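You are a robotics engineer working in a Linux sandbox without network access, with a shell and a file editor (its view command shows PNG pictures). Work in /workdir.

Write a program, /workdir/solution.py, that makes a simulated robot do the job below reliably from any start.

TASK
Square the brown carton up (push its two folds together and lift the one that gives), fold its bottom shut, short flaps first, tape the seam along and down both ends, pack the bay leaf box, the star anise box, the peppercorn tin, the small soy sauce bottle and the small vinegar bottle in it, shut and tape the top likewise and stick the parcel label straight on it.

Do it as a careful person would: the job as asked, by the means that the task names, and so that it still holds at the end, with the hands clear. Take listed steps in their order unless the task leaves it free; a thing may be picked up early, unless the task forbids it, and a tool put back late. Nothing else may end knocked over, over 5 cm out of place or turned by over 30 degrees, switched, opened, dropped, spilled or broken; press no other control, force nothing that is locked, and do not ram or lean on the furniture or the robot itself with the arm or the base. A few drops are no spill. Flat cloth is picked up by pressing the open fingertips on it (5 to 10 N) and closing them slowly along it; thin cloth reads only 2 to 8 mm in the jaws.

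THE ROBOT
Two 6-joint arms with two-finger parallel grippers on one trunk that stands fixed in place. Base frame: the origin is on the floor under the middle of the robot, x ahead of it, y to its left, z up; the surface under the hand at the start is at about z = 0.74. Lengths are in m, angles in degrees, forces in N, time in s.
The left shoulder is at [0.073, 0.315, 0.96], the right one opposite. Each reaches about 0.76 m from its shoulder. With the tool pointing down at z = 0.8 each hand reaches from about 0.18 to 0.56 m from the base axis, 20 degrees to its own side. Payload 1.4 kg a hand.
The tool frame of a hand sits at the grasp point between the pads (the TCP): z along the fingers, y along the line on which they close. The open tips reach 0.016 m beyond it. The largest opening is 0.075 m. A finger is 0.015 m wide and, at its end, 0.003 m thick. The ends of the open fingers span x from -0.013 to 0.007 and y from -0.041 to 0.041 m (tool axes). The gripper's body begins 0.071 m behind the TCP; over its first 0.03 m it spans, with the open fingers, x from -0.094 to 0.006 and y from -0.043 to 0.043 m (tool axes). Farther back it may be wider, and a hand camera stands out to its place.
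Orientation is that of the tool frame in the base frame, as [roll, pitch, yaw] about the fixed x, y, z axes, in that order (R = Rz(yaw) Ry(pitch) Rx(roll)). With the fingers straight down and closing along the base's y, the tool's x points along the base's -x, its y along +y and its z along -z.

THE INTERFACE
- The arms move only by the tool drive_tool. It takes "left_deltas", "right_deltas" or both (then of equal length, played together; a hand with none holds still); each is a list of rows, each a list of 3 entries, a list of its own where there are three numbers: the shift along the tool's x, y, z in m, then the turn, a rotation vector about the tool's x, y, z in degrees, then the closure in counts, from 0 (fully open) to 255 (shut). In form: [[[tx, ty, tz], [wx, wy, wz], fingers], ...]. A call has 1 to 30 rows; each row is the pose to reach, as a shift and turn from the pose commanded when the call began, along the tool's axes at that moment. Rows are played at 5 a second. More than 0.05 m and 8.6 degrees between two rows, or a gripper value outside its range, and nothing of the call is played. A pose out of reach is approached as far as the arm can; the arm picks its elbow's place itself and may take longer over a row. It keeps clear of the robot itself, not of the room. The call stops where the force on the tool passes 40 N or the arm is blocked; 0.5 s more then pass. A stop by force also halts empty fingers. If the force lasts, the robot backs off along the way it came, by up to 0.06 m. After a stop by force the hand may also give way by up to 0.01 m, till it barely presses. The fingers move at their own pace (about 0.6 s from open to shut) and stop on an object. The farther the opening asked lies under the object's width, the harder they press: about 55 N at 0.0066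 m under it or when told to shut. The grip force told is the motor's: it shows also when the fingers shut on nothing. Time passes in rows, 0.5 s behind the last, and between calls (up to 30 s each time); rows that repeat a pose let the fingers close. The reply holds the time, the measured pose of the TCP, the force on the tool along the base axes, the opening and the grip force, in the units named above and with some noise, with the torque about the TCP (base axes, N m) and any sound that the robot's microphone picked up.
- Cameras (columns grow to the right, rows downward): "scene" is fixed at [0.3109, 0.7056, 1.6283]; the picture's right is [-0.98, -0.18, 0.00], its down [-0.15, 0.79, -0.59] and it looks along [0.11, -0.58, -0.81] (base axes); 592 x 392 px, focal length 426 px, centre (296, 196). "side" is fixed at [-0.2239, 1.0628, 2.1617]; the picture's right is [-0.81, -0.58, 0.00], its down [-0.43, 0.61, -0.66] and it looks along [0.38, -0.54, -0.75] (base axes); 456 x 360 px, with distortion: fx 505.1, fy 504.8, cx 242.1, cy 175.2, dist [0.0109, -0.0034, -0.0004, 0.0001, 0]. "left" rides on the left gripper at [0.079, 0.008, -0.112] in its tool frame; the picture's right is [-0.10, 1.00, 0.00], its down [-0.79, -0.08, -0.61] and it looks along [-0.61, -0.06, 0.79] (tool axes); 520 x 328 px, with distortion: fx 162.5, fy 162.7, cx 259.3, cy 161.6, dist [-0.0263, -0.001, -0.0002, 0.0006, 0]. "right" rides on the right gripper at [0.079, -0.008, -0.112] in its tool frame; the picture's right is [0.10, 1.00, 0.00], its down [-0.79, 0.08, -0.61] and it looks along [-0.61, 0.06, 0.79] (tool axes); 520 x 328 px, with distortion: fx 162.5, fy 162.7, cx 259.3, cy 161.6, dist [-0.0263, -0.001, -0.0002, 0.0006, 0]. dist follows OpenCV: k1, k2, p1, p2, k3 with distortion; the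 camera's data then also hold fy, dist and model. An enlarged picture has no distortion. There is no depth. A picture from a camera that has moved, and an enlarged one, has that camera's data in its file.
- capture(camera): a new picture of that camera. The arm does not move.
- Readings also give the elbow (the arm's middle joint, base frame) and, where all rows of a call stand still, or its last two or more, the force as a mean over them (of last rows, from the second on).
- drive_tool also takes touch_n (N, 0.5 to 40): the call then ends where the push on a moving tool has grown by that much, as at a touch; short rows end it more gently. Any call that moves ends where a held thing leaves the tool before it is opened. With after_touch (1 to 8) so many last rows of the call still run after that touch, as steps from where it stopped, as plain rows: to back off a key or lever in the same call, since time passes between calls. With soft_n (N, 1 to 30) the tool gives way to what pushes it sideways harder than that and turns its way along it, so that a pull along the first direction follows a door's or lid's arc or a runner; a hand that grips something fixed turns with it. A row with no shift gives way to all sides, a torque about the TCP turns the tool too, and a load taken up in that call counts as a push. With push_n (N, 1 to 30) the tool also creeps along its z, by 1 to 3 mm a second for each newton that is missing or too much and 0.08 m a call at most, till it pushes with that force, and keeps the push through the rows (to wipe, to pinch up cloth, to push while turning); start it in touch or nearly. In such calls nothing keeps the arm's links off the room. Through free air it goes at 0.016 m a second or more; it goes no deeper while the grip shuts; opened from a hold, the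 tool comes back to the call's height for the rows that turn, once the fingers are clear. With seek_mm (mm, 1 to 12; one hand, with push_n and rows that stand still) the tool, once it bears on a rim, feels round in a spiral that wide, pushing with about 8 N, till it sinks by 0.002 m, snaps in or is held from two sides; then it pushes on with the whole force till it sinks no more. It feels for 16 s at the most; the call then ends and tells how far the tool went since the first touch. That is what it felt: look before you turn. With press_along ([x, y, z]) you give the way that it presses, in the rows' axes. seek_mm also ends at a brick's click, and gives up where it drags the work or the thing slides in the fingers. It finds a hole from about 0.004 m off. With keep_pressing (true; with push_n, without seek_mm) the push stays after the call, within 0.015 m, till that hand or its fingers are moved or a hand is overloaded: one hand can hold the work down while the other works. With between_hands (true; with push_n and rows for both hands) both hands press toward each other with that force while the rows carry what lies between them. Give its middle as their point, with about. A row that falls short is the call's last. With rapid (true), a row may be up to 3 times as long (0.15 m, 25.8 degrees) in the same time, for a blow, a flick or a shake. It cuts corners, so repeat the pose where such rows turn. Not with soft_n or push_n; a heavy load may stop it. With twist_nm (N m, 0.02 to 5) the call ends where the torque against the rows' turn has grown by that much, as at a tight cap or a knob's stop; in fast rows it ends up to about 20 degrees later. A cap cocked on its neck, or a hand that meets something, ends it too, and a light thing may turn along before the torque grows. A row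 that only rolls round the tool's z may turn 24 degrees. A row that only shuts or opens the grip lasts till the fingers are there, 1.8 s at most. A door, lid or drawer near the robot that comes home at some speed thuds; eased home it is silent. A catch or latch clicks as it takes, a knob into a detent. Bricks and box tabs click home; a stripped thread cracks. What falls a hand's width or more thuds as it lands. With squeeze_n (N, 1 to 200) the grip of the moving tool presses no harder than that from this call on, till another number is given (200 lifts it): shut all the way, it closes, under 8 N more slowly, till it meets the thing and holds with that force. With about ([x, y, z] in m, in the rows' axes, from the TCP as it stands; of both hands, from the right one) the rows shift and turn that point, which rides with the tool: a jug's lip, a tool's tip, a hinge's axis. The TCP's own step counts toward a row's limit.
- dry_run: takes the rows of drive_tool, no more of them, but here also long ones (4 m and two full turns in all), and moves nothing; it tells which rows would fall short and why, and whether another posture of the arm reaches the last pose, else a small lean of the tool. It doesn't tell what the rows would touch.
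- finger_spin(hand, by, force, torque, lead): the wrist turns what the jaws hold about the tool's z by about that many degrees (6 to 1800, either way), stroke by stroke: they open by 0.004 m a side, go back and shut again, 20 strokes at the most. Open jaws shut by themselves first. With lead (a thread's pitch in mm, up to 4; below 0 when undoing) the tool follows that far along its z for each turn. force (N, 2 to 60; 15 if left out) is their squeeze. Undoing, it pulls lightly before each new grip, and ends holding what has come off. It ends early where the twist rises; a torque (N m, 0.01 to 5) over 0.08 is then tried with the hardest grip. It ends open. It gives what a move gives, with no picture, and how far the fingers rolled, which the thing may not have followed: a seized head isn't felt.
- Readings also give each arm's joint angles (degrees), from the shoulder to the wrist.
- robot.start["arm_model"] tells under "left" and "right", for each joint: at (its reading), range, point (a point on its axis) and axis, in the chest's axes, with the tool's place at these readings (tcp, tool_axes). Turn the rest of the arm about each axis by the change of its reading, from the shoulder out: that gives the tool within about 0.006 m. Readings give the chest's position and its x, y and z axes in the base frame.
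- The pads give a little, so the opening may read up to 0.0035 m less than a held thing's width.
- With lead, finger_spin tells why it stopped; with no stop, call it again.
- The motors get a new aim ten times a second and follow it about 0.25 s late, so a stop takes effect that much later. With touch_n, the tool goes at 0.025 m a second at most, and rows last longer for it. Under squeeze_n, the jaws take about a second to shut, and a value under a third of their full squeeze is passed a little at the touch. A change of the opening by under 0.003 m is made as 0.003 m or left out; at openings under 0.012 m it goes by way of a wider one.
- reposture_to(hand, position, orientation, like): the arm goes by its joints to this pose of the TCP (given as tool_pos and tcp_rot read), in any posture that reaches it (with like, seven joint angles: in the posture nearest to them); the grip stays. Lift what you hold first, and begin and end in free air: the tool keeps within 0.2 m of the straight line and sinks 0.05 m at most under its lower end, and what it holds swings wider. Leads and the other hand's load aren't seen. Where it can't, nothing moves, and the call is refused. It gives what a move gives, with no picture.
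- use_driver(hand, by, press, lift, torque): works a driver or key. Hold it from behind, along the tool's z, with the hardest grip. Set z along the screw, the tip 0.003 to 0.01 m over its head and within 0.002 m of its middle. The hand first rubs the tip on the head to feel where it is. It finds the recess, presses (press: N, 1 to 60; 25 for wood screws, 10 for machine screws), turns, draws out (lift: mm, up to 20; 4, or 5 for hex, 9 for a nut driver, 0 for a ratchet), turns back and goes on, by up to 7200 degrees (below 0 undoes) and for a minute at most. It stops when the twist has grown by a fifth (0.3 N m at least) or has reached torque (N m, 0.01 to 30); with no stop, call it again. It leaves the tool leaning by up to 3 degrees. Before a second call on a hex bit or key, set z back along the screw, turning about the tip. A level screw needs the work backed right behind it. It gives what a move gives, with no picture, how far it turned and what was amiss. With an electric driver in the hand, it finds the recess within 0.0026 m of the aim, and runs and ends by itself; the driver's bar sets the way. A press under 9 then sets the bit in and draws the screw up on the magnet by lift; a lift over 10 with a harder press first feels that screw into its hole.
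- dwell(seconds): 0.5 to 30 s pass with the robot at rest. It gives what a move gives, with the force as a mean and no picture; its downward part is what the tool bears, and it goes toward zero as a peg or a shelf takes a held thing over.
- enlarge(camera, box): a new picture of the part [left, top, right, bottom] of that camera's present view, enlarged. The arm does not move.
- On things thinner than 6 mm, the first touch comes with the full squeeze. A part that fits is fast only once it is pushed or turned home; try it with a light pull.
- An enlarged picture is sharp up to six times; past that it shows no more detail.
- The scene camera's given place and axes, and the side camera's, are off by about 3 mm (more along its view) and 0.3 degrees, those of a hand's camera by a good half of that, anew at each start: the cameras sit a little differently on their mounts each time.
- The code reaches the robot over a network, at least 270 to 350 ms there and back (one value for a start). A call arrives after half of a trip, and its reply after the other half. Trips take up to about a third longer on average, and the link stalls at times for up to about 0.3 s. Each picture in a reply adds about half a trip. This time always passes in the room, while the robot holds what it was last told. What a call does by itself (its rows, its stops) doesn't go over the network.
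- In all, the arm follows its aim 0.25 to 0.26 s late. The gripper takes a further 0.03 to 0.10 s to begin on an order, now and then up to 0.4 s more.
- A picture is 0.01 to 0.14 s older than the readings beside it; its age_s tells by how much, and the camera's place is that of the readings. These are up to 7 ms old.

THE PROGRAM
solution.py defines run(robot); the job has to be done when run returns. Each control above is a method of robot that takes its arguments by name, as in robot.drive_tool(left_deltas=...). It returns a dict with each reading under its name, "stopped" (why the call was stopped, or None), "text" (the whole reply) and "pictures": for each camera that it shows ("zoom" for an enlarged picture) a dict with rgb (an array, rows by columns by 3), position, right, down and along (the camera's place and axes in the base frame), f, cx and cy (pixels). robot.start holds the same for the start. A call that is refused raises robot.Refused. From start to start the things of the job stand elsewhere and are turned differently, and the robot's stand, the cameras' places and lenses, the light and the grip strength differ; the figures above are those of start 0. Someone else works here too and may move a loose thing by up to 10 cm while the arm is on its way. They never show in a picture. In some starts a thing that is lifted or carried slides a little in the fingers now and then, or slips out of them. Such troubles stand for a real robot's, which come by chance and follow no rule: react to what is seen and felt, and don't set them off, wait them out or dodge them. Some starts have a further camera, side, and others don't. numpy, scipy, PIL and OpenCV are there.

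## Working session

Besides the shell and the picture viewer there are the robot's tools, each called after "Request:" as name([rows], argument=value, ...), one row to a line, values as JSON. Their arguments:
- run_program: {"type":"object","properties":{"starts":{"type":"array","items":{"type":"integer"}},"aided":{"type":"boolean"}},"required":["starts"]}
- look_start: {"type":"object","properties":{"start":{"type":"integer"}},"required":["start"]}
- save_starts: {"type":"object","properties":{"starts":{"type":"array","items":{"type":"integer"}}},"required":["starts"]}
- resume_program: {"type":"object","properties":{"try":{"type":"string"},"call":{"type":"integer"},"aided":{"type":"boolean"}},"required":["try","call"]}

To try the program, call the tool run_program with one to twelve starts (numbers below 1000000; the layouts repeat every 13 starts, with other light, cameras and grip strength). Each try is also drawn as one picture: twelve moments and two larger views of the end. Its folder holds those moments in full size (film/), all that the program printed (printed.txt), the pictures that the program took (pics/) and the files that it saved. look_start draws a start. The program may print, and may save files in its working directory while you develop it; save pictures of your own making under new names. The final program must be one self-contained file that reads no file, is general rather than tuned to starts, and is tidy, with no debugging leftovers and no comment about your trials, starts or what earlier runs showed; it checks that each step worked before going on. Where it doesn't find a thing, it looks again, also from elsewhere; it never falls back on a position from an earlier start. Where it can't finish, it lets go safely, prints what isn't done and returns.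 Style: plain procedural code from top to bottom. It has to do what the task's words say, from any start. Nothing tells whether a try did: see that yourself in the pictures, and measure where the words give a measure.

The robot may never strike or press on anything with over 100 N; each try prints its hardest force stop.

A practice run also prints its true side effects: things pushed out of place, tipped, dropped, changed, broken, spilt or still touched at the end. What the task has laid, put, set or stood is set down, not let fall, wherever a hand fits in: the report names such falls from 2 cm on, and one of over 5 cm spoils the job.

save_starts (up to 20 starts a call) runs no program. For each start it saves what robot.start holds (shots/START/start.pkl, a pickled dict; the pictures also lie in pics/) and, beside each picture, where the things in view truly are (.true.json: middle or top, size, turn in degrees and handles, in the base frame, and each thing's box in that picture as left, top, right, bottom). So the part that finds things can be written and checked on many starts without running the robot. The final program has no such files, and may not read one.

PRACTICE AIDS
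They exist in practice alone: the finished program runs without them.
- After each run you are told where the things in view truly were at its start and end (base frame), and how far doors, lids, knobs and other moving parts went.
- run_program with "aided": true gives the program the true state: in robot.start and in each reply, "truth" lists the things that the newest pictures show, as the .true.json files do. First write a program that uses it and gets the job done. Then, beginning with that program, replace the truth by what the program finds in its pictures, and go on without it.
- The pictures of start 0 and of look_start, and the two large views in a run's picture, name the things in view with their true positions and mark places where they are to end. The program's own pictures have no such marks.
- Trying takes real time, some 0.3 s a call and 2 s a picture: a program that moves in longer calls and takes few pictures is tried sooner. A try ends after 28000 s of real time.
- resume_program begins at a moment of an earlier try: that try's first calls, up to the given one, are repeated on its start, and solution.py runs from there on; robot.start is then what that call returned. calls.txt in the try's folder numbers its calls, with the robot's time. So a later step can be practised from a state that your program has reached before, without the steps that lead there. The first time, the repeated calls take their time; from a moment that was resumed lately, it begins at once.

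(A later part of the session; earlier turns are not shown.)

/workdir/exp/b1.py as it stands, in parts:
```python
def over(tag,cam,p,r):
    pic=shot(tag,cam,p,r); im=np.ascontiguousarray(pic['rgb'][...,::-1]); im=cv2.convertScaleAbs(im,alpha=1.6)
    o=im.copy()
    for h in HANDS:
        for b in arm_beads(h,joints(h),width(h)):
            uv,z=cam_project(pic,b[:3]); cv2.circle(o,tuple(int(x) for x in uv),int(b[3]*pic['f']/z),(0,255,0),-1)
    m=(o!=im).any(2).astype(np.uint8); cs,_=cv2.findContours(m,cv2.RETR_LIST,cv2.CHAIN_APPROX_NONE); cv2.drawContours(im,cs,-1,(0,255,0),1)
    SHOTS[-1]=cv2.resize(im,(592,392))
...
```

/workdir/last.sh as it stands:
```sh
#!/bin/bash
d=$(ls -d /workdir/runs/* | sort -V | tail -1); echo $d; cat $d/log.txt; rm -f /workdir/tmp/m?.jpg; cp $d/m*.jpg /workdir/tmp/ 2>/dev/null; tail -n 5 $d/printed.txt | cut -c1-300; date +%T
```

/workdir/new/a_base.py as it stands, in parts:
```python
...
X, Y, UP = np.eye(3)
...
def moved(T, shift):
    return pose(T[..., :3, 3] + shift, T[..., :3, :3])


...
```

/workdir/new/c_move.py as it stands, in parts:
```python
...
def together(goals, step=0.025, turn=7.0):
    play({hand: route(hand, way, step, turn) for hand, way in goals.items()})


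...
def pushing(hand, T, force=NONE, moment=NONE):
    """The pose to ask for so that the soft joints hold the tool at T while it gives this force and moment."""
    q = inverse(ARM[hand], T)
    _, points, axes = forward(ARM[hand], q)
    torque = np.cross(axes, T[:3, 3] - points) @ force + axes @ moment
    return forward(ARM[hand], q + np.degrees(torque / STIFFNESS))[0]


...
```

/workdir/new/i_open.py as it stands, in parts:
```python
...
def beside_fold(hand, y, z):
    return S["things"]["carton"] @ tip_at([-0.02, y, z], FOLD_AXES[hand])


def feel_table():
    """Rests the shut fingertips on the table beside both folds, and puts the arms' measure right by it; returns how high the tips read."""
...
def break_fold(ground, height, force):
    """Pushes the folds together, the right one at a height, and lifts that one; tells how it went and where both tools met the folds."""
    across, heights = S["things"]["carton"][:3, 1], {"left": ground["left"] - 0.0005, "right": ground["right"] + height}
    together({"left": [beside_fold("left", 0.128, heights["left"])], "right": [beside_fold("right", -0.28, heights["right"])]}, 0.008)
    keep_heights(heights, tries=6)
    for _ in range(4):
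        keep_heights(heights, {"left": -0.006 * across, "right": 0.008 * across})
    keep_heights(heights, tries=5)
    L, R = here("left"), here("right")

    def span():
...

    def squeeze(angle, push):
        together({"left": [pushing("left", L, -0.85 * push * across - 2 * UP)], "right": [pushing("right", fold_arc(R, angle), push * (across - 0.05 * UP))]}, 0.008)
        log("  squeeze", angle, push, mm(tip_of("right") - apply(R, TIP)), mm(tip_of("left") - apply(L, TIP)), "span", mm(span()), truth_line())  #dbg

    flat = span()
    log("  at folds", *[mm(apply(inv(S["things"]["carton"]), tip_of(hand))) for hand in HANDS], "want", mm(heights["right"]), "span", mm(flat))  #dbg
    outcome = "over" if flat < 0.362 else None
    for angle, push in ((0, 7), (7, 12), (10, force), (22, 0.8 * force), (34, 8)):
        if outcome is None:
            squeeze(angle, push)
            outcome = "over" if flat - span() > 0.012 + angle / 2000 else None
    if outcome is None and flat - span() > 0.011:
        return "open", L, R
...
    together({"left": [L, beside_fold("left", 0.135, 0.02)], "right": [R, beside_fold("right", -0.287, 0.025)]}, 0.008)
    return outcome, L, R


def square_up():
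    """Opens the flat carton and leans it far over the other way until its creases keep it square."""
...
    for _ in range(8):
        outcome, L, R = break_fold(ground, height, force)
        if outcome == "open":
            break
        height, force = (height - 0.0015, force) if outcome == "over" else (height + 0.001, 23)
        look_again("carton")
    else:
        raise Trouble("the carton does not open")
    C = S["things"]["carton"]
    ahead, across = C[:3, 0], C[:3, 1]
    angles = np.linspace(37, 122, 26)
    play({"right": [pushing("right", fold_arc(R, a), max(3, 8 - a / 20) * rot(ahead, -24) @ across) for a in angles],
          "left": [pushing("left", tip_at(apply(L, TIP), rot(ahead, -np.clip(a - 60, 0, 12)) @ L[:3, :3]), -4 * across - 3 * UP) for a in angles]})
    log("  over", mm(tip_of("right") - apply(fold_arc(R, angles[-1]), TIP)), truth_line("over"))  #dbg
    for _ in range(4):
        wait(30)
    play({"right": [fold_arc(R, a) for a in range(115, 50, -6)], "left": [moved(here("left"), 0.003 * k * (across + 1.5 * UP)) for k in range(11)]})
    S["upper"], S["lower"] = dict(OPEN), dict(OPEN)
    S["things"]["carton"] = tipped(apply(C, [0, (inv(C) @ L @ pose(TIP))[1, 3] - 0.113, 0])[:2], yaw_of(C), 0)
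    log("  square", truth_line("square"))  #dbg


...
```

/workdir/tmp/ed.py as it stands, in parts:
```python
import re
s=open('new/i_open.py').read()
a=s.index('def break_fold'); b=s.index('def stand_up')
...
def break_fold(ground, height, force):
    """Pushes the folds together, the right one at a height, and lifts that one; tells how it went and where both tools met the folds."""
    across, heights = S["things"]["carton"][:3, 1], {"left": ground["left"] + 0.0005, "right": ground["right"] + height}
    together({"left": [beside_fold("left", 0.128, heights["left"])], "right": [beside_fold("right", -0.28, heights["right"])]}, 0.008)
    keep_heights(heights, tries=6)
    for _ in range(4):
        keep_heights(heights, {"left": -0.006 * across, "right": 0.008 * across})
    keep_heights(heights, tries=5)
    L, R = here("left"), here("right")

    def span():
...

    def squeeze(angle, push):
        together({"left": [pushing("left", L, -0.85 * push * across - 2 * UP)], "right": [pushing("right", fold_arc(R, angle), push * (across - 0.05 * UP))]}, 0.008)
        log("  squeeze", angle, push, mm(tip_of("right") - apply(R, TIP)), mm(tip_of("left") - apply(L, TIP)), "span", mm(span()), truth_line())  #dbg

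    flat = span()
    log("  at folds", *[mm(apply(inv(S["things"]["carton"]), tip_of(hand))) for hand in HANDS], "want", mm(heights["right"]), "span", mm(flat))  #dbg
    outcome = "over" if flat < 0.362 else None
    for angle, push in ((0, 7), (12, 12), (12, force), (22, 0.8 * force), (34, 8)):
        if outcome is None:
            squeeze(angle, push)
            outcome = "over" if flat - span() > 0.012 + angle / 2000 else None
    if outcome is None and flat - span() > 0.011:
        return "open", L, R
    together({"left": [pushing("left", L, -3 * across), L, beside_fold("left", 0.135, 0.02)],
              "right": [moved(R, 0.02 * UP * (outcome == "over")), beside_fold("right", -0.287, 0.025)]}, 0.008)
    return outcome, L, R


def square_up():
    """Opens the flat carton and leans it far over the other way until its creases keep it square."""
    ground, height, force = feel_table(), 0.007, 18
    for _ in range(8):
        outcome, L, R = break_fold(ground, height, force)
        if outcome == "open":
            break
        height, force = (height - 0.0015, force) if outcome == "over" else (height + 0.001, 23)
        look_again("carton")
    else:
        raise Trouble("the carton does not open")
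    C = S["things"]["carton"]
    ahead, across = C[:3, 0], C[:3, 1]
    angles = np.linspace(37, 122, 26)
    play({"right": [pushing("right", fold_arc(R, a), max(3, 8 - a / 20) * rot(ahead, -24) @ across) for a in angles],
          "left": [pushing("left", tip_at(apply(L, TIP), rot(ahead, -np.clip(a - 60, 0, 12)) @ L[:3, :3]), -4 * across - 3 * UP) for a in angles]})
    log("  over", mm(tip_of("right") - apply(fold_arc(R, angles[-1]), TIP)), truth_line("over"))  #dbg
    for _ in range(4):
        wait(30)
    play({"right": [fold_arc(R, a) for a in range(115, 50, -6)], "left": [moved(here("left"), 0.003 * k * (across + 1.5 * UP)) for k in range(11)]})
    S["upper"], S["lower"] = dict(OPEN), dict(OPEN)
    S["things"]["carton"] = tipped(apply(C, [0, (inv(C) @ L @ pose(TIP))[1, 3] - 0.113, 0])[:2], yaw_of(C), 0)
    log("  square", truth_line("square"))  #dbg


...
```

Request:
resume_program(try="071_start0", call=54, aided=true)

```text
start 0: the program ran to its end; ended at 253 s after 89 calls; force stops 0; side effects: none; picture: runs/074_start0/film.png
truly, at the start (base frame, m): brown carton middle [0.419, 0.047, 0.742], turned -91.0 degrees; bay leaf box middle [0.67, 0.404, 0.76], turned 139.0 degrees; brown carton inside top [0.375, 0.048, 0.818], turned -91.0 degrees; star anise box middle [0.585, 0.306, 0.764], turned 139.0 degrees; peppercorn tin middle [0.497, 0.33, 0.772], turned 139.0 degrees; small soy sauce bottle middle [0.633, 0.49, 0.784], turned 139.0 degrees; small vinegar bottle middle [0.564, 0.41, 0.784], turned 139.0 degrees; parcel label middle [0.461, -0.459, 0.815], turned -94.0 degrees; label feeder middle [0.487, -0.461, 0.777], turned -94.0 degrees; red tape gun middle [0.469, -0.287, 0.769], turned -4.0 degrees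; brown carton right bottom flap middle [0.33, -0.136, 0.744], turned to -0.0 degrees (shut 90.0, open 0.0); brown carton back bottom flap middle [0.327, -0.101, 0.751], turned to 0.0 degrees (shut 90.0, open 0.0); brown carton back wall middle [0.416, -0.103, 0.751], turned to 178.0 degrees (shut 90.0, open 0.0); brown carton back top flap middle [0.504, -0.105, 0.751], turned to 0.0 degrees (shut 90.0, open 0.0)
truly, at the end (base frame, m): brown carton middle [0.417, 0.031, 0.742], turned -85.0 degrees; bay leaf box middle [0.67, 0.404, 0.76], turned 139.0 degrees; brown carton inside top [0.372, 0.027, 0.818], turned -85.0 degrees; star anise box middle [0.585, 0.306, 0.764], turned 139.0 degrees; peppercorn tin middle [0.497, 0.33, 0.772], turned 139.0 degrees; small soy sauce bottle middle [0.633, 0.49, 0.784], turned 139.0 degrees; small vinegar bottle middle [0.564, 0.41, 0.784], turned 139.0 degrees; parcel label middle [0.461, -0.459, 0.815], turned -94.0 degrees; brown carton left wall middle [0.414, 0.066, 0.748], turned to 2.0 degrees (shut 90.0, open 0.0); brown carton left bottom flap middle [0.329, 0.058, 0.748], turned to 0.0 degrees (shut 90.0, open 0.0); brown carton right wall middle [0.433, -0.154, 0.744], turned to 2.0 degrees (shut 90.0, open 0.0); brown carton right bottom flap middle [0.348, -0.161, 0.744], turned to -0.0 degrees (shut 90.0, open 0.0); brown carton back wall middle [0.43, -0.119, 0.751], turned to 178.0 degrees (shut 90.0, open 0.0); brown carton front bottom flap middle [0.328, 0.023, 0.742], turned to 0.0 degrees (shut 90.0, open 0.0); brown carton back bottom flap middle [0.341, -0.126, 0.751], turned to 0.0 degrees (shut 90.0, open 0.0); brown carton left top flap middle [0.499, 0.073, 0.748], turned to 0.0 degrees (shut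 90.0, open 0.0)
truly, parts that move: brown carton right bottom flap turns from 90 (shut) to 0 (open) degrees: -0 at the start, -0 to -0 on the way, -0 at the end; brown carton back bottom flap turns from 90 (shut) to 0 (open) degrees: 0 at the start, 0 to 0 on the way, 0 at the end; brown carton back wall turns from 90 (shut) to 0 (open) degrees: 178 at the start, 174.6 to 178 on the way, 178 at the end; brown carton back top flap turns from 90 (shut) to 0 (open) degrees: 0 at the start, 0 to 0 on the way, 0 at the end; brown carton left bottom flap turns from 90 (shut) to 0 (open) degrees: 0 at the start, 0 to 0 on the way, 0 at the end; brown carton left wall turns from 90 (shut) to 0 (open) degrees: 2 at the start, 2 to 5.4 on the way, 2 at the end; brown carton front bottom flap turns from 90 (shut) to 0 (open) degrees: 0 at the start, 0 to 0 on the way, 0 at the end; brown carton left top flap turns from 90 (shut) to 0 (open) degrees: 0 at the start, 0 to 0 on the way, 0 at the end
The carton is packed, taped and labelled.
```

```bash
cd /workdir; ./last.sh | cut -c1-160
```

```text
/workdir/runs/074_start0
seen carton [0.413 0.045 0.74 ] -2 0.6 miss [-6 -2] -1
touched -0.012 3 3
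flaws 3506 2627 [0.4 -0.1 -0.3 3.8 2.3 -0.7] [-0.1 0. -0.1 2.7 -1.5 -2.3] [0.1 0.1]
seen carton [0.411 0.047 0.74 ] -2 1.14 miss [-8 0] -1
at folds 0.0135 [-13.9 106.2 1.6] [-21.8 -248.7 15.9] span 355 c=[365 42 818] y=0 t=0 lw=2 B:l0,r-0,f0,b0 T:l0
seen carton [0.407 0.033 0.74 ] 1 0.77 miss [-8 -1] -1
at folds 0.012 [-14.3 114.5 1.5] [-19. -251.2 14.5] span 366 c=[365 35 820] y=1 t=0 lw=2 B:l0,r-0,f0,b0 T:l0
squeeze 0 7 [-5 20 8] [-8 -12 5] span 334 c=[361 20 822] y=4 t=0 lw=2 B:l0,r-0,f0,b0 T
seen carton [0.405 0.026 0.74 ] 4 0.56 miss [-8 0] -0
at folds 0.0105 [-16.9 111.5 1.4] [-14.3 -258.5 12.3] span 370 c=[361 25 819] y=4 t=0 lw=2 B:l0,r0,f0,b0 T:l0
squeeze 0 7 [0 1 0] [0 0 1] span 369 c=[361 25 819] y=4 t=0 lw=2 B:l0,r0,f0,b0 T:
squeeze 7 9 [0 2 11] [-2 -1 1] span 368 c=[361 27 822] y=4 t=0 lw=2 B:l0,r0,f0,b0 T:
squeeze 7 12 [2 3 14] [-3 -2 1] span 366 c=[362 26 821] y=4 t=0 lw=5 B:l0,r-0,f0,b0 T
seen carton [0.406 0.027 0.74 ] 5 0.76 miss [-9 0] -0
at folds 0.009 [-15.2 114.2 1.3] [-15.5 -256.1 11. ] span 370 c=[363 28 819] y=4 t=0 lw=2 B:l0,r-0,f0,b0 T:l0
squeeze 0 7 [0 2 0] [0 0 1] span 368 c=[363 28 819] y=4 t=0 lw=2 B:l0,r-0,f0,b0 T
squeeze 7 9 [1 3 11] [0 -1 1] span 368 c=[363 30 822] y=4 t=0 lw=2 B:l0,r-0,f0,b0 T
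squeeze 7 12 [2 4 13] [-3 -1 1] span 366 c=[363 28 820] y=5 t=0 lw=5 B:l0,r-0,f0,b0 T
seen carton [0.409 0.031 0.74 ] 4 0.9 miss [-8 0] -1
CHECK 2 probe t=252.5 cpu=9
The carton is packed, taped and labelled.
19:22:33
```

```bash
cd /workdir
python3 - <<'EOF'
s=open('new/i_open.py').read()
s=s.replace('{"left": ground["left"] + 0.0005, "right"','{"left": ground["left"] - 0.0005, "right"')
s=s.replace("ground, height, force = feel_table(), 0.007, 18","ground, height, force = feel_table(), 0.0095, 17")
s=s.replace('((0, 7), (12, 12), (12, force), (22, 0.8 * force), (34, 8))','((0, 7), (7, 12), (10, force), (22, 0.8 * force), (34, 8))')
s=s.replace('''    together({"left": [pushing("left", L, -3 * across), L, beside_fold("left", 0.135, 0.02)],
              "right": [moved(R, 0.02 * UP * (outcome == "over")), beside_fold("right", -0.287, 0.025)]}, 0.008)
''','''    R = moved(R, 0.02 * UP * (outcome == "over"))
    together({"left": [pushing("left", L, -4 * across - 2 * UP)], "right": [pushing("right", R, 3 * across)]}, 0.008)
    together({"left": [L, beside_fold("left", 0.135, 0.02)], "right": [R, beside_fold("right", -0.287, 0.025)]}, 0.008)
''')
open('new/i_open.py','w').write(s)
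EOF
sed -n 230,300p exp/common.py; cat exp/f12.py; cat runs/055*/log.txt | cut -c1-170 | head -90
```

```text
    room=true_blocks() if room is None else room; out=flap_frame(B,name,0)[:3,1]; k=3*list(FLAPS).index(name); bl=carton_blocks(B,upper,lower)
    around=lambda a: room+bl[:k]+bl[k+2:]+[block(flap_frame(B,name,max(a,0)),[-0.1,-0.02,0.004],[0.1,-0.012,0.07])]
    stops=[(on_flap(B,name,max(a,0),along,rad(a),0.001+(0.018 if a<0 else 0))+LIFT[h]*UP,around(a),balls) for a in A]
    point=lambda R: TIP+np.outer(np.sign(R[:,:,1]@out),[0,w/2,0])
    def wish(i,R):
        square=1-np.abs(R[:,:,1]@out); lean=-R[:,:,2]@out
        return (6 if A[i]<50 else 0)*square**2+3*np.maximum(0.1-lean,0)+(6*np.maximum(lean-0.3,0) if A[i]>110 else 0)
    return plan(h,stops,wish,1.0,w,point,lambda R: R[:,:,1]@out*np.sign(rot(UP,heading(h,B[:3,3]))[:,1]@out)>-0.05 if name in HANDS else np.abs(R[:,:,1]@out)>0.55,0.035)
def pad_fold(h,B,name,up,lower,held,Theld,steps,force,A,c,w=0.04,along=0.0,pinched=False,leave=True,wait=2):
    """h pushes a flap with a pad while the other hand holds at Theld"""
    rad=lambda a: np.interp(a,[90,140],[0.053,0.043])
    P,sc=pad_plan(h,B,name,A,up,lower,outline(held,Theld),rad,w=w,along=along); log(h,name,'score',round(sc,2),P[1][:3,2].round(2),P[1][:3,1].round(2),P[-1][:3,2].round(2),P[-1][:3,1].round(2))
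    out=flap_frame(B,name,0)[:3,1]; sgn=np.sign(P[1][:3,1]@out)
    if pinched: fingers(h,counts(w)); go(h,P[0],step=0.012)
    else: travel(h,moved(P[0],0.045*UP),true_blocks()+carton_blocks(B,up,lower),grip=counts(w)); go(h,P[0],step=0.012)
    off={h:np.zeros(3),held:S['cmd'][held][:3,3]-Theld[:3,3]}
    for a in steps:
        R=along_plan(A,P,min(a,A[-1]))[:3,:3]; T=moved(tip(on_flap(B,name,a,along,rad(a),0.001)+LIFT[h]*UP,R),-sgn*R[:,1]*w/2)
        f=-np.interp(a,*force)*flap_frame(B,name,a)[:3,1]; flat=f*[1,1,0]
        servo({h:(T,f,Z3,None),held:(Theld,-2*UP-flat,Z3,UP)},off,tag=f'{name[0]}{a}')
        if a==76 and max(t['now'] for n,t in S['fresh'].items() if 'flap' in n and {'near':'front','far':'back'}.get(name,name) in n or 'now' in t and 0) <25: raise SystemExit
    shot(f'{name}{a}','side' if 'side' in S['fixed'] else 'scene',c,0.22)
    if leave:
        S['robot'].dwell(seconds=wait)
        back=[T for T,a in zip(P,A) if 50<a<steps[-1]][::-1]
        both({h:back+[moved(back[-1],0.07*UP)],held:[Theld]},step=0.015); peek(); log(brief())
def pinch(h,B,G,bl,squeeze=30):
    T=lifted(h,B@G); travel(h,T@pose([0,0,-0.055]),bl,grip=counts(0.045)); go(h,T,step=0.012); settle(h,T); fingers(h,SHUT,squeeze_n=squeeze); log(h,'pinch',width(h)); return T
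def holdR(B,t=38): return B[:3,:3]@aim([0,-math.sin(math.radians(t)),-math.cos(math.radians(t))],[1,0,0])
def roof(B,al=0.04,t=38,up=None,lower=(0,0),force=18,look=True):
    R=holdR(B,t); at=lambda z: lifted('left',tip(apply(B,[0,al,0.054+z]),R))
    travel('left',at(0.095),true_blocks()+carton_blocks(B,up,lower),grip=OPEN); go('left',at(0.06),step=0.015); settle('left',at(0.06))
    off={'left':np.zeros(3)}
    for z,f in ((0.04,2),(0.03,7),(0.02,11),(0.01,14),(0.0,force),(0.0,force)):
        servo({'left':(at(z),-f*UP,Z3,UP if z==0 else None)},off,look,tag=f'roof{z}')
def tip_fold(h,B,name,up,lower,held,Theld,steps,force,A,c,along=0.0,leave=True,wait=2,rad=0.058):
    P=tip_plan(h,B,name,A,up,lower,outline(held,Theld),rad,along)
    travel(h,P[0],true_blocks()+carton_blocks(B,up,lower),grip=SHUT)
    off={h:np.zeros(3),held:S['cmd'][held][:3,3]-Theld[:3,3]}
    for a in steps:
        job=push_at(h,B,name,a,along_plan(A,P,min(a,A[-1]))[:3,:3],np.interp(a,*force),rad,along)
        servo({h:job,held:(Theld,-2*UP-job[1]*[1,1,0],Z3,UP)},off,tag=f'{name[0]}{a}')
        if a==76 and max(t['now'] for n,t in S['fresh'].items() if 'flap' in n and {'near':'front','far':'back'}.get(name,name) in n or 'now' in t and 0) <25: raise SystemExit
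    shot(f'{name}{a}','scene',c,0.22)
    if leave:
        S['robot'].dwell(seconds=wait)
        back=[T for T,a in zip(P,A) if 20<a<steps[-1]][::-1]
        both({h:back+[moved(back[-1],0.03*UP)],held:[Theld]},step=0.015); peek(); log(brief())
def tip_plan(h,B,name,A,upper,lower,balls,rad=0.058,along=0,opening=0.0,room=None):
    room=true_blocks() if room is None else room
    stops=[(on_flap(B,name,max(a,0),along,rad,0.003+(0.035 if a<0 else 0))+LIFT[h]*UP,room+carton_blocks(B,{**upper,name:max(a,0)},lower),balls) for a in A]
    def wish(i,R):
        F=flap_frame(B,name,max(A[i],0)); t=R[:,:,2]@F[:3,:3]
        return 20*np.maximum(-t[:,2],0)**2+1.0*t[:,0]**2+3*np.maximum(t[:,1]+0.35,0)**2
    P,sc=plan(h,stops,wish,2.0,opening)
    log(h,name,'score',round(sc,2),inverse(h,P[0])[0].round(),inverse(h,P[-1])[0].round(),P[0][:3,2].round(2),P[-1][:3,2].round(2))
    return P
def corner_grip(name,beta,flip,a,side=1,al=0.092,rad=0.056):
    s=side*(1 if name=='near' else -1)
    return flap_grip(name,s*al,s*beta,0,flip,FLAP-rad,a)
def roll_flap(B,name,F,angles,off,B1=None,down=3.0):
    for i,a in enumerate(angles):
        Bs=B if B1 is None else blend(B,B1,(i+1)/len(angles))
        tau=min(0.4,0.015*a) if a>=S.get('maxa',0) else max(0,0.4-0.0125*(S['maxa']-a)); S['maxa']=max(a,S.get('maxa',0))
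        f=down*tau/0.4
        servo({'left':(lifted('left',Bs@F(a)),-f*UP,flap_frame(Bs,name,a)[:3,0]*(tau-f*0.056*math.sin(math.radians(a))),UP)},off,tag=f'{name}{a}')

def gun_grip(flip,pitch,x=-0.066): return pose([x,-0.017,-0.003],leaning(0,pitch,180 if flip else 0))
GUN_BALLS=np.vstack([beads([-0.14,-0.017,0],[-0.04,-0.017,0],0.017),[[0.039+0.027*math.cos(a),0.01+0.027*math.sin(a),0,0.029] for a in np.arange(6)*math.pi/3],[[0.1415,-0.0505,z,0.012] for z in (-0.017,0,0.017)],[[0.105,-0.025,z,0.018] for z in (-0.011,0.011)]])
def gun_load(grip,slack=0.0):
    return np.column_stack([apply(inv(grip),GUN_BALLS[:,:3]),GUN_BALLS[:,3],np.full(len(GUN_BALLS),slack)])

def run(robot):
    resume(robot,'049_start13'); lower=(0,0)
    B=standing((0.41,0.0),8); c=B[:3,3]+[0,0,0.05]; peek(); log(brief()); up=dict(left=0,right=0,far=0,near=0)
    bl=lambda: true_blocks()+carton_blocks(B,up,lower)
    pad_fold('left',B,'left',up,lower,'right',here('right'),*SHORT,c,pinched=True,along=-0.028,wait=10); up['left']=88
    B=true_standing(); F=lambda a: corner_grip('far',80,1,a); T=pinch('left',B,F(0),bl(),55); shot('pinch','side',c,0.22)
    pad_fold('right',B,'right',up,lower,'left',here('left'),*LEVEL,c,pinched=True,along=0.028,leave=False); up['right']=88
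    off={'left':np.zeros(3)}; S['maxa']=0
    roll_flap(B,'far',F,(12,24,36,45),off)
    shot('far45','side',c,0.22); go('right',moved(S['cmd']['right'],[0,-0.02,0.09]),step=0.015); up['far']=45
    travel('right',pose([0.33,-0.3,0.98],leaning(0,10)),bl(),grip=OPEN)
    roll_flap(B,'far',F,(56,66,76,80),off); shot('far80','side',c,0.22); robot_wait(10)
    roll_flap(B,'far',F,(62,46),off)
    fingers('left',counts(0.025)); go('left',S['cmd']['left']@pose([0,0,-0.055]),step=0.015); shot('far','side',c,0.22); log(brief())
    B=true_standing(); F=lambda a: corner_grip('near',80,-1,a); T=pinch('left',B,F(0),bl(),55); shot('pinch','side',c,0.22)
    off={'left':np.zeros(3)}; S['maxa']=0
    roll_flap(B,'near',F,(12,24,36,48,58,68,76,80),off); shot('near80','side',c,0.22); robot_wait(10)
    roll_flap(B,'near',F,(62,46),off); B1=standing((0.45,-0.06),22)
    roll_flap(B,'near',F,(46,46,46),off,B1)
    fingers('left',counts(0.025)); go('left',S['cmd']['left']@pose([0,0,-0.055]),step=0.015); shot('near','side',c,0.22); log(brief()); up['near']=45
    B=true_standing(); roof(B,up=up); two('roof',c)
resumed at 225.9 state of 225.9
c=[0.406, 0.007] y=11 sh=88 l=3 r=-1 f=1 b=0
left left score 0.58 [ 0.17 -0.37 -0.91] [-0.13  0.91 -0.39] [ 0.17 -0.12 -0.98] [-0.16  0.98 -0.15]
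l0 l o=[0 0 0] e=[-3 1 0] r o=[-2 -9 3] e=[-1 -5 -1] c=[0.403, 0.001] y=12 sh=88 l=1 r=-0 f=1 b=0
l12 l o=[ 2 -0 -0] e=[ 0 -2 2] r o=[-1 -6 3] e=[-3 -2 -1] c=[0.404, 0.001] y=11 sh=88 l=3 r=-1 f=1 b=0
l24 l o=[ 2 1 -2] e=[-1 1 1] r o=[ 0 -4 3] e=[-3 -1 -2] c=[0.404, 0.001] y=11 sh=88 l=10 r=-0 f=1 b=0
l36 l o=[ 3 -0 -3] e=[-1 3 -1] r o=[ 2 -4 3] e=[-2 -0 -1] c=[0.404, 0.001] y=12 sh=88 l=20 r=-0 f=1 b=0
l48 l o=[ 3 -2 -2] e=[-0 -0 -1] r o=[ 3 -3 3] e=[-1 -0 -2] c=[0.405, 0.001] y=12 sh=88 l=36 r=0 f=1 b=0
l62 l o=[ 4 -2 -1] e=[-1 0 1] r o=[ 4 -3 3] e=[-0 -1 -2] c=[0.405, 0.001] y=12 sh=88 l=50 r=0 f=1 b=0
l76 l o=[ 4 -2 -2] e=[ 1 -2 -4] r o=[ 4 -3 3] e=[ 1 -2 -1] c=[0.406, 0.002] y=12 sh=88 l=73 r=-0 f=1 b=0
l90 l o=[ 3 -1 1] e=[ 1 -1 -1] r o=[ 3 -1 3] e=[ 2 -3 -1] c=[0.406, 0.002] y=12 sh=88 l=85 r=-0 f=1 b=0
l105 l o=[3 0 2] e=[ 1 -3 2] r o=[2 0 3] e=[ 2 -3 -1] c=[0.406, 0.002] y=12 sh=88 l=98 r=-0 f=1 b=0
l120 l o=[ 2 2 -0] e=[-0 -2 -1] r o=[1 2 3] e=[ 2 -3 -1] c=[0.405, 0.004] y=12 sh=87 l=115 r=-1 f=1 b=0
l134 l o=[2 4 0] e=[-1 1 -4] r o=[-0 5 3] e=[ 1 -3 -1] c=[0.404, 0.006] y=12 sh=87 l=136 r=-0 f=1 b=0
l146 l o=[3 3 3] e=[-1 4 -6] r o=[-1 7 3] e=[-0 -2 -2] c=[0.404, 0.008] y=12 sh=86 l=152 r=-1 f=1 b=0
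l150 l o=[4 0 8] e=[-3 3 -4] r o=[-1 8 3] e=[-2 -0 -2] c=[0.403, 0.009] y=12 sh=87 l=152 r=-0 f=1 b=0
c=[0.402, 0.011] y=12 sh=88 l=92 r=-2 f=1 b=0
left pinch 0.0028
right right score 0.63 [ 0.17  0.56 -0.81] [-0.11  0.83  0.55] [-0.03  0.59 -0.81] [-0.05  0.81  0.59]
r0 r o=[0 0 0] e=[-1 -2 2] l o=[ 2 1 -5] e=[ 1 1 -2] c=[0.406, 0.01] y=12 sh=87 l=92 r=-1 f=1 b=-2
r12 r o=[ 1 1 -1] e=[-0 -3 1] l o=[ 2 1 -5] e=[ 0 -1 -1] c=[0.406, 0.01] y=12 sh=87 l=92 r=7 f=1 b=-2
r24 r o=[ 1 4 -2] e=[-1 -3 2] l o=[ 2 1 -5] e=[ 0 -1 -1] c=[0.406, 0.01] y=12 sh=87 l=92 r=17 f=1 b=-2
r36 r o=[ 1 6 -3] e=[-1 2 -3] l o=[ 2 2 -5] e=[ 0 -1 -1] c=[0.406, 0.01] y=12 sh=87 l=92 r=36 f=1 b=-2
r48 r o=[ 2 4 -1] e=[-0 1 -5] l o=[ 1 3 -5] e=[ 0 -1 -1] c=[0.406, 0.01] y=12 sh=87 l=92 r=47 f=1 b=-2
r62 r o=[2 3 2] e=[ 0 -2 -2] l o=[ 1 3 -5] e=[ 0 -1 -1] c=[0.406, 0.01] y=12 sh=87 l=92 r=56 f=1 b=-2
r76 r o=[2 4 3] e=[ 1 -2 -1] l o=[ 1 4 -5] e=[ 1 1 -1] c=[0.406, 0.01] y=12 sh=87 l=92 r=70 f=1 b=-2
r90 r o=[1 6 4] e=[ 1 -2 0] l o=[ 0 3 -5] e=[ 1 2 -1] c=[0.406, 0.01] y=12 sh=87 l=92 r=85 f=1 b=-2
r98 r o=[1 7 4] e=[ 1 -0 4] l o=[-1 2 -5] e=[ 2 2 -1] c=[0.406, 0.011] y=12 sh=87 l=92 r=89 f=1 b=-2
far12 l o=[0 0 0] e=[-1 -2 1] c=[0.406, 0.011] y=12 sh=88 l=92 r=90 f=1 b=8
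far24 l o=[1 1 0] e=[1 0 2] c=[0.408, 0.012] y=13 sh=88 l=92 r=92 f=1 b=19
far36 l o=[-0 1 0] e=[3 3 3] c=[0.414, 0.014] y=14 sh=88 l=92 r=93 f=1 b=32
far45 l o=[-3 -2 0] e=[2 2 4] c=[0.414, 0.014] y=14 sh=88 l=92 r=93 f=1 b=42
far56 l o=[-4 -3 0] e=[-0 1 5] c=[0.412, 0.012] y=13 sh=89 l=92 r=88 f=1 b=54
far66 l o=[-4 -3 0] e=[-0 1 6] c=[0.412, 0.012] y=13 sh=89 l=92 r=88 f=1 b=64
far76 l o=[-4 -4 0] e=[ 0 -1 6] c=[0.413, 0.011] y=13 sh=89 l=92 r=89 f=1 b=73
!! clipped left [ 14.  24. 160. -88.  36. -83.]
far80 l o=[-4 -3 0] e=[-1 -1 5] c=[0.413, 0.011] y=13 sh=88 l=92 r=89 f=1 b=78
far62 l o=[-3 -3 0] e=[-0 -1 5] c=[0.412, 0.01] y=13 sh=88 l=92 r=89 f=1 b=61
far46 l o=[-3 -2 0] e=[-1 -1 3] c=[0.412, 0.009] y=13 sh=89 l=92 r=88 f=1 b=45
c=[0.412, 0.009] y=13 sh=89 l=92 r=87 f=1 b=44
left pinch 0.0024
near12 l o=[0 0 0] e=[2 1 1] c=[0.428, 0.015] y=16 sh=92 l=92 r=84 f=12 b=39
near24 l o=[-1 -1 0] e=[1 0 1] c=[0.43, 0.014] y=16 sh=91 l=92 r=84 f=23 b=37
near36 l o=[-2 -1 0] e=[-1 -0 -1] c=[0.429, 0.013] y=16 sh=90 l=92 r=85 f=35 b=37
near48 l o=[-1 -0 0] e=[-3 1 -2] c=[0.429, 0.012] y=16 sh=89 l=92 r=86 f=48 b=37
near58 l o=[ 1 -1 0] e=[-2 -2 -1] c=[0.432, 0.009] y=16 sh=89 l=92 r=87 f=58 b=37
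near68 l o=[ 3 -0 0] e=[-2 0 0] c=[0.434, 0.01] y=16 sh=89 l=92 r=88 f=68 b=37
near76 l o=[ 4 -0 0] e=[-2 -0 1] c=[0.436, 0.009] y=16 sh=89 l=92 r=88 f=75 b=37
near80 l o=[ 5 -0 0] e=[2 0 2] c=[0.44, 0.008] y=16 sh=89 l=92 r=89 f=78 b=37
near62 l o=[ 4 -0 0] e=[ 2 1 -2] c=[0.437, 0.01] y=16 sh=88 l=92 r=88 f=64 b=37
near46 l o=[ 2 -1 0] e=[ 3 0 -2] c=[0.436, 0.013] y=16 sh=88 l=92 r=88 f=48 b=37
near46 l o=[-0 -1 0] e=[0 0 2] c=[0.446, -0.008] y=20 sh=90 l=92 r=86 f=46 b=37
near46 l o=[-0 -2 0] e=[-3 2 1] c=[0.455, -0.029] y=22 sh=89 l=92 r=86 f=47 b=37
near46 l o=[ 2 -3 0] e=[-1 1 1] c=[0.469, -0.052] y=25 sh=89 l=92 r=86 f=47 b=37
c=[0.469, -0.052] y=25 sh=90 l=92 r=86 f=45 b=37
roof0.04 l o=[0 0 0] e=[0 1 3] c=[0.471, -0.053] y=24 sh=90 l=92 r=87 f=51 b=44
roof0.03 l o=[-0 -1 -2] e=[-0 3 -3] c=[0.47, -0.053] y=24 sh=90 l=92 r=88 f=64 b=56
roof0.02 l o=[ 0 -3 0] e=[ 1 4 -2] c=[0.47, -0.053] y=24 sh=90 l=92 r=88 f=73 b=63
roof0.01 l o=[-1 -6 1] e=[ 1 4 -1] c=[0.47, -0.053] y=24 sh=90 l=92 r=89 f=82 b=73
roof0.0 l o=[-1 -8 2] e=[-2 4 0] c=[0.47, -0.053] y=24 sh=90 l=92 r=90 f=90 b=86
roof0.0 l o=[ -0 -11 2] e=[-2 4 0] c=[0.47, -0.053] y=24 sh=90 l=92 r=90 f=90 b=87
roof
   truth c=[0.4, -0.085, 0.866] yaw=-66.0 tilt=90 z=[0.816, 0.917] lbf=92 bbf=87 Fbf=90 lw=90 bw=90 rbf=90 ltf=1 btf=0
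```

```bash
cd /workdir; ls exp; cat exp/g7.py | head -70; ls tmp/*.py | tr '\n' ' '
```

```text
b1.py
c1.py
common.py
e1.py
e2.py
e3.py
e4.py
f1.py
f10.py
f11.py
f12.py
f2.py
f3.py
f4.py
f5.py
f6.py
f7.py
f8.py
f9.py
g1.py
g2.py
g3.py
g4.py
g5.py
g6.py
g7.py
s1.py
s2.py
s3.py
s4.py
s5.py
s6.py
s7.py
t1.py
t2.py
t3.py
t4.py
t5.py

def run(robot):
    resume(robot,'062_start13'); B=true_standing(); g=gun_grip(1,10); off=np.array([0.003,0,-0.003]); c=apply(B,[0,-0.06,0.08]); Y=0.1255; Z=0.066
    roll_to(B,g,-0.09,0.09,70,Z3,off); x=-true_roller(B,g)[0]
    roll_to(B,g,-0.09,0.09,70,Z3,off,x=x); roll_to(B,g,-0.09,0.075,70,Z3,off,x=x)
    for f in (0,1,2,3,4,5):
        roll_to(B,g,-0.09,0.070,70,(0,0,-f),off,UP,x,look=False);  roll_to(B,g,-0.075,0.070,70,(0,0,-f),off,UP,x)
    roll_to(B,g,-0.05,0.070,70,(0,0,-f),off,UP,x)
    two('end',c,0.12)
tmp/a.py tmp/ba.py tmp/cal.py tmp/col.py tmp/des.py tmp/ed.py tmp/ff.py tmp/ff2.py tmp/fit.py tmp/fit2.py tmp/fit3.py tmp/l2.py tmp/lay.py tmp/lib.py tmp/nl.py tmp/o2.py tmp/o3.py tmp/o4.py tmp/orth.py tmp/q.py tmp/su.py tmp/t1.py tmp/t2.py tmp/t3.py tmp/t4.py tmp/t5.py tmp/t6.py tmp/t7.py tmp/t_place.py tmp/tb.py tmp/tb2.py tmp/tb3.py tmp/tcal.py tmp/tf.py tmp/tg.py tmp/top.py tmp/tp.py tmp/tp2.py tmp/tp3.py tmp/tp4.py tmp/tp5.py tmp/v1.py 
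```

```bash
cd /workdir; cat new/d_see.py | head -120
```

```text
# ---------------------------------------------------------------- pictures

LENS = np.array([0.079, 0.0, -0.112])


def about(point, six):
    return pose(point) @ nudge(six) @ pose(-point)


def camera_pose(picture):
    """Where the camera truly was: its given pose, put right by what is known of the arm or the stand."""
    camera, given = picture["camera"], picture["given"]
    if camera not in HANDS:
        return S["stands"][camera] @ given
    return truly(camera, picture["read"]) @ ARM[camera]["mount"] @ inv(picture["read"]) @ given


def robot_balls():
    balls = []
    for hand in HANDS:
        T = here(hand)
        q, _, links = postures(ARM[hand], T[None])
        points = forward(ARM[hand], q[0])[1]
        balls += [carried(T, hand_balls(width(hand))), np.column_stack([links[0], LINK_RADII]), beads(points[0], points[1], 0.06), beads(points[1], points[2], 0.045)]
    return np.vstack(balls)


def develop(camera, given, read, balls):
    """A picture without distortion, with its camera's true pose and, for each pixel, how far one sees before the robot is in the way."""
    rgb, f, cx, cy = np.ascontiguousarray(given["rgb"]), given["f"], given["cx"], given["cy"]
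    valid = np.ones(rgb.shape[:2], np.uint8)
    if given.get("dist") is not None:
        lens = np.array([[f, 0, cx], [0, given["fy"], cy], [0, 0, 1]])
        cx, cy, size = cx + 20, cy + 10, (rgb.shape[1] + 40, rgb.shape[0] + 20)
        maps = cv2.initUndistortRectifyMap(lens, np.array(given["dist"], float), None, np.array([[f, 0, cx], [0, f, cy], [0, 0, 1]]), size, cv2.CV_32FC1)
        rgb, valid = cv2.remap(rgb, *maps, cv2.INTER_CUBIC, borderMode=cv2.BORDER_REPLICATE), cv2.remap(valid, *maps, cv2.INTER_NEAREST)
    axes = Rot.from_matrix(np.column_stack([given["right"], given["down"], given["along"]])).as_matrix()
    picture = dict(camera=camera, rgb=rgb, f=f, centre=np.array([cx, cy]), given=pose(given["position"], axes), read=read)
    picture["T"] = camera_pose(picture)
    h, w = valid.shape
    ways = rays(picture, np.stack(np.meshgrid(np.arange(0, w, 3) + 1, np.arange(0, h, 3) + 1), -1)).astype(np.float32)
    sight = np.full(ways.shape[:2], 9.0, np.float32)
    for ball in balls:
        to = (ball[:3] - picture["T"][:3, 3]).astype(np.float32)
        if to @ to > (ball[3] + 0.03) ** 2:
            along = ways @ to
            hit = (along > 0) & (to @ to - along ** 2 < (ball[3] + 0.004) ** 2)
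            sight[hit] = np.minimum(sight[hit], along[hit])
    sight = cv2.erode(sight, np.ones((3, 3), np.uint8)).repeat(3, 0).repeat(3, 1)[:h, :w]
    picture["sight"] = sight * cv2.erode(valid, np.ones((5, 5), np.uint8), borderValue=0)
    return picture


def look(camera, middle=None, radius=0.2):
    """A new picture; a fixed camera is enlarged on a place if one is given."""
    if middle is None or camera in HANDS:
        reply = S["robot"].capture(camera=camera)
        given = reply["pictures"][camera]
    else:
        whole = S["whole"][camera]
        uv, distance = project(whole, middle)
        size = np.array(whole["size"], float)
        half = size / 2 * min(2 * whole["f"] * radius / distance / size[1], 0.99)
        uv = np.clip(uv - whole["shift"], half, size - half)
        reply = S["robot"].enlarge(camera=camera, box=[round(v) for v in np.r_[uv - half, uv + half]])
        given = reply["pictures"]["zoom"]
    picture = develop(camera, given, read_pose(camera) if camera in HANDS else None, robot_balls())
    after_look(reply, picture)  #dbg
    return picture


def project(picture, points):
    """Pixels and distances of points."""
    d = (np.asarray(points) - picture["T"][:3, 3]) @ picture["T"][:3, :3]
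    return picture["centre"] + picture["f"] * d[..., :2] / np.maximum(d[..., 2:], 1e-3), np.linalg.norm(d, axis=-1)


def rays(picture, uv):
    xy = (np.asarray(uv) - picture["centre"]) / picture["f"]
    return unit(np.concatenate([xy, np.ones_like(xy[..., :1])], -1)) @ picture["T"][:3, :3].T


def on_level(picture, uv, z):
    way, eye = rays(picture, uv), picture["T"][:3, 3]
    return eye + way * (z - eye[2]) / np.minimum(way[..., 2:], -1e-3)


def sample(image, uv, how=cv2.INTER_LINEAR):
    """An image's values at pixels; zero outside it."""
    flat = np.clip(uv.reshape(-1, 2), -9, 9999).astype(np.float32)
    padded = np.concatenate([flat, np.zeros((-len(flat) % 256 or 256, 2), np.float32)]).reshape(-1, 256, 2)
    return cv2.remap(image, padded, None, how).reshape((-1,) + image.shape[2:])[:len(flat)].reshape(uv.shape[:-1] + image.shape[2:])


def in_sight(picture, points):
    uv, distance = project(picture, points)
    return sample(picture["sight"], uv, cv2.INTER_NEAREST) > distance + 0.01


# ---------------------------------------------------------------- measuring the arms

SURVEY = [(14, 20, 89, 62, 118, 101), (-23, 34, 94, 73, 54, 70), (-21, 22, 112, 14, 24, 41), (-23, 49, 73, 75, 22, 6),
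          (42, -28, 91, 67, 107, -12), (33, 5, 131, 11, 145, -26), (38, 8, 135, 15, 153, -77), (28, 13, 101, 56, 86, -89)]
VIEWS = [aim([0, 0, -1], X)] + [aim([a, b, -0.3], -UP) for a, b in ((1, 0), (0, 1), (0, -1), (-1, 0))]
ARM_DOUBT = [0.008] * 3 + [0.05] * 3 + [0.005] * 3 + [0.007, 0.02, 0.007] + [0.0025] * 3 + [0.004] * 3
STAND_DOUBT = [0.0035] * 3 + [0.005] * 3


def landmarks(picture):
    """Directions (in the camera's axes) and descriptions of the marks in a picture, found in views that are square to the room."""
    sift = cv2.SIFT_create(contrastThreshold=0.012, edgeThreshold=12)
    grey, free = cv2.cvtColor(picture["rgb"], cv2.COLOR_RGB2GRAY), (picture["sight"] > 5).astype(np.uint8)
    f = 260 if picture["camera"] in HANDS else 330
    n = int(1.1 * f)
    grid = np.stack([*np.meshgrid(np.arange(-n, n) / f, np.arange(-n, n) / f), np.ones((2 * n, 2 * n))], -1)
    ways, looks = [], []
    for view in VIEWS:
        uv = project(picture, picture["T"][:3, 3] + grid @ view.T)[0]
        mask = cv2.erode(sample(free, uv, cv2.INTER_NEAREST), np.ones((9, 9), np.uint8))
        if mask.mean() < 0.03:
```

```bash
cd /workdir; sed -n 300,340p exp/common.py; cat exp/g6.py | head -40; cat tmp/t_place.py; sed -n 1,60p tmp/tp5.py
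```

```text
    return np.column_stack([apply(inv(grip),GUN_BALLS[:,:3]),GUN_BALLS[:,3],np.full(len(GUN_BALLS),slack)])
def taping(B,y,z,alpha,x=0.0):
    return B@gun_at([x,y,z],-90,alpha)
def gun_wrench(G,grip,push=(0,0,0)):
    T=G@grip; W=np.array([0,0,4.0]); f=W+push
    return wrench('right',T,f,np.cross(apply(G,[0.02,0,-0.003])-T[:3,3],W)+np.cross(apply(G,ROLLER)-T[:3,3],push))
def gun_blocks(G): return [block(G,[-0.1535,-0.028,-0.018],[-0.026,-0.006,0.018]),block(G,[-0.03,-0.045,-0.029],[0.092,0.063,0.029]),block(G,[0.09,-0.063,-0.029],[0.154,-0.01,0.029])]
def gun_truth():
    peek(); t=S['truth']['red tape gun']; return pose([*t['centre'][:2],0.769],rot(UP,t['yaw']))
def room_no_gun():
    keep=S['truth'].pop('red tape gun'); bl=true_blocks(); S['truth']['red tape gun']=keep; return bl
def take_gun(G,grip,bl):
    T=lifted('right',G@grip); travel('right',T@pose([0,0,-0.07]),bl+gun_blocks(G),grip=counts(0.06)); go('right',T,step=0.015); settle('right',T); fingers('right',SHUT,squeeze_n=200); log('gun',width('right'))
def carry_gun(G,grip,push=(0,0,0),step=0.02): go('right',*[lifted('right',gun_wrench(g,grip,np.array(push,float))) for g in G],step=step,turn=6)
def gun_err(grip):
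    G=moved(here('right'),-LIFT['right']*UP)@inv(grip); t=S['fresh'].get('red tape gun')
    log('  gun read',G[:3,3].round(3),'nose',G[:3,0].round(2),'n',G[:3,2].round(2),'true',t and (t['centre'],t['yaw'],t['tilt']),'w',width('right'))
def said(): return ' '.join(l for l in S['reply']['text'].split('\n') if not l.startswith(('left','right','chest','time')))
def true_roller(B,g):
    t=S['fresh'].get('red tape gun')
    if not t: return None
    G=here('right')@inv(g); c=np.array(t['centre']); d=np.array(t['handles'][0])-c
    R=Rot.align_vectors([unit(d),G[:3,2]],[unit([-0.094,-0.017,0]),[0,0,1]],[100,1])[0].as_matrix()
    return apply(inv(B),c+R@ROLLER)
def roll_to(B,g,y,z,alpha,push,off,free=None,x=0.0,step=0.008,look=True):
    G=taping(B,y,z,alpha,x); R=B[:3,:3]
    go('right',moved(lifted('right',gun_wrench(G,g,R@np.array(push,float))),R@off),step=step,turn=4)
    now=apply(inv(B)@moved(here('right'),-LIFT['right']*UP)@inv(g),ROLLER); e=now-[x,y,z]
    q=inverse('right',S['cmd']['right'])[0]; qm=inverse('right',here('right'))[0]; F,p,a=forward('right',qm); Gm=F@inv(g)
    tau=STIFF*np.radians(q-qm)-np.cross(a,apply(Gm,[0.02,0,-0.003])-p)@[0,0,4.0]; J=np.cross(a,apply(Gm,ROLLER)-p); w=1/np.array([0.7,0.7,0.7,0.1,0.1,0.1])
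    f=R.T@np.linalg.lstsq(J*w[:,None],tau*w,rcond=None)[0]
    s=f"y={y:.3f} z={z:.3f} a={alpha} o={np.round(off*1000)} e={np.round(e*1000)} f={f.round(1)} {said()}"
    if free is not None: e=e-unit(free)*(e@unit(free))
    off[:]=np.clip(off-0.7*e,-0.04,0.04)
    if look:
        peek('side'); s+=' '+brief().split(' sh')[0]; p=true_roller(B,g)
        if p is not None: s+=f" true={np.round(1000*p)}"
    log(' '.join(s.replace('. ',' ').replace('.]',']').split()))

def run(robot):
    resume(robot,'059_start13'); B=true_standing(); g=gun_grip(1,10); off=np.array([-0.031,-0.034,-0.03]); c=apply(B,[0,0.06,0.05]); Y=0.1255; Z=0.066
    for y,a in ((0.005,75),(0.02,75)): roll_to(B,g,y,Z+0.006,a,(0,3,-5),off,UP)
    T=here('left'); go('left',T,moved(T,B[:3,:3]@[0,0.03,0.04]),step=0.01); two('free',c,0.15)
    go('left',moved(T,B[:3,:3]@[0,0.22,0.05]))
    for y,a in ((0.04,70),(0.06,64),(0.08,58),(0.10,52),(0.115,48),(0.13,45)): roll_to(B,g,y,Z+0.006,a,(0,3,-5),off,UP)
    shot('edge','side',c,0.15); shot('edge','left')
    B=true_standing()
    for y,z in ((0.14,0.06),(0.135,0.045),(0.13,0.03),(0.13,0.015)): roll_to(B,g,y,z,45,(0,0,-3),off,(0,1,0))
    two('down',c,0.15)
    for a in (55,65,75,85): roll_to(B,g,0.128,0.012,a,(0,-1,-3),off,(0,1,0))
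    two('cut',c,0.15)
exec(open('/workdir/tmp/tb.py').read().split("if __name__")[0])
def mm(v): return np.round(np.asarray(v)*1000).astype(int)
if not os.path.exists('tmp/edges.pkl'):
    pickle.dump([table_edges([p for p in shotpics(n) if p['camera'] not in HANDS]) for n in range(13)],open('tmp/edges.pkl','wb'))
EDGES=pickle.load(open('tmp/edges.pkl','rb'))
def setup(n,park=True):
    load_arms(st); TH=lay_things(n); TH['feeder']=TH['label']; S.clear(); S.update(things=TH,edges=EDGES[n],upper=None,lower=None)
    if park:
        S["gun's home"]=TH.pop('gun'); TH['gun']=parking_place()
if __name__=='__main__':
  for n in range(13):
    t=time.time(); print(n,np.round(EDGES[n],2)); setup(n); folding_place(ON_FLAPS)
    for k in GOODS: S['things'].pop(k)
    folding_place(ON_BOTTOM); print('   t',round(time.time()-t,1))
exec(open('/workdir/tmp/tp3.py').read().split("for n,z in")[0])
H=[(x,y,h,l,r) for x in (0.025,) for y in (-0.03,0.02,0.06) for h in (-90,-120,-150,180,150) for l in (10,25,38,50) for r in range(-180,180,30)]
HP=np.array([holder(*h) for h in H])
for n,z in ((8,ON_FLAPS),):
 room=lay_blocks(lay_things(n),['gun'])
 for p,a in ((3,40),(3,30),(3,20),(-8,30),(12,40)):
  grip=pose([-0.06,-0.017,-0.003],leaning(0,p,180)); load=carried(inv(grip),GUN_BALLS); R=[]
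  for x in (0.40,0.42,0.44,0.46,0.48):
    for y in (-0.125,-0.1,-0.075,-0.05,0,0.05):
      for w in (10,20,30,40,45,50,55,60,70):
        B=placed(x,y,TABLE+z,w); s0=sc(B,room,grip,a)
        if s0<0.2: continue
        balls=np.vstack([np.vstack([outline('right',t),carried(t,load)]) for t in B@np.array([rolling(0.115,0.066,a),rolling(0.13,0,a)])@grip])
        s=ease('left',B@HP,room+carton_blocks(B,SHUT,SHUT),balls,0.0)
        R.append((round(min(s0,s.max()),2),x,y,w,round(s0,2),round(s.max(),2),H[s.argmax()]))
  print(n,z,p,a); [print('  ',*r) for r in sorted(R,key=lambda r:-r[0])[:3]]
```

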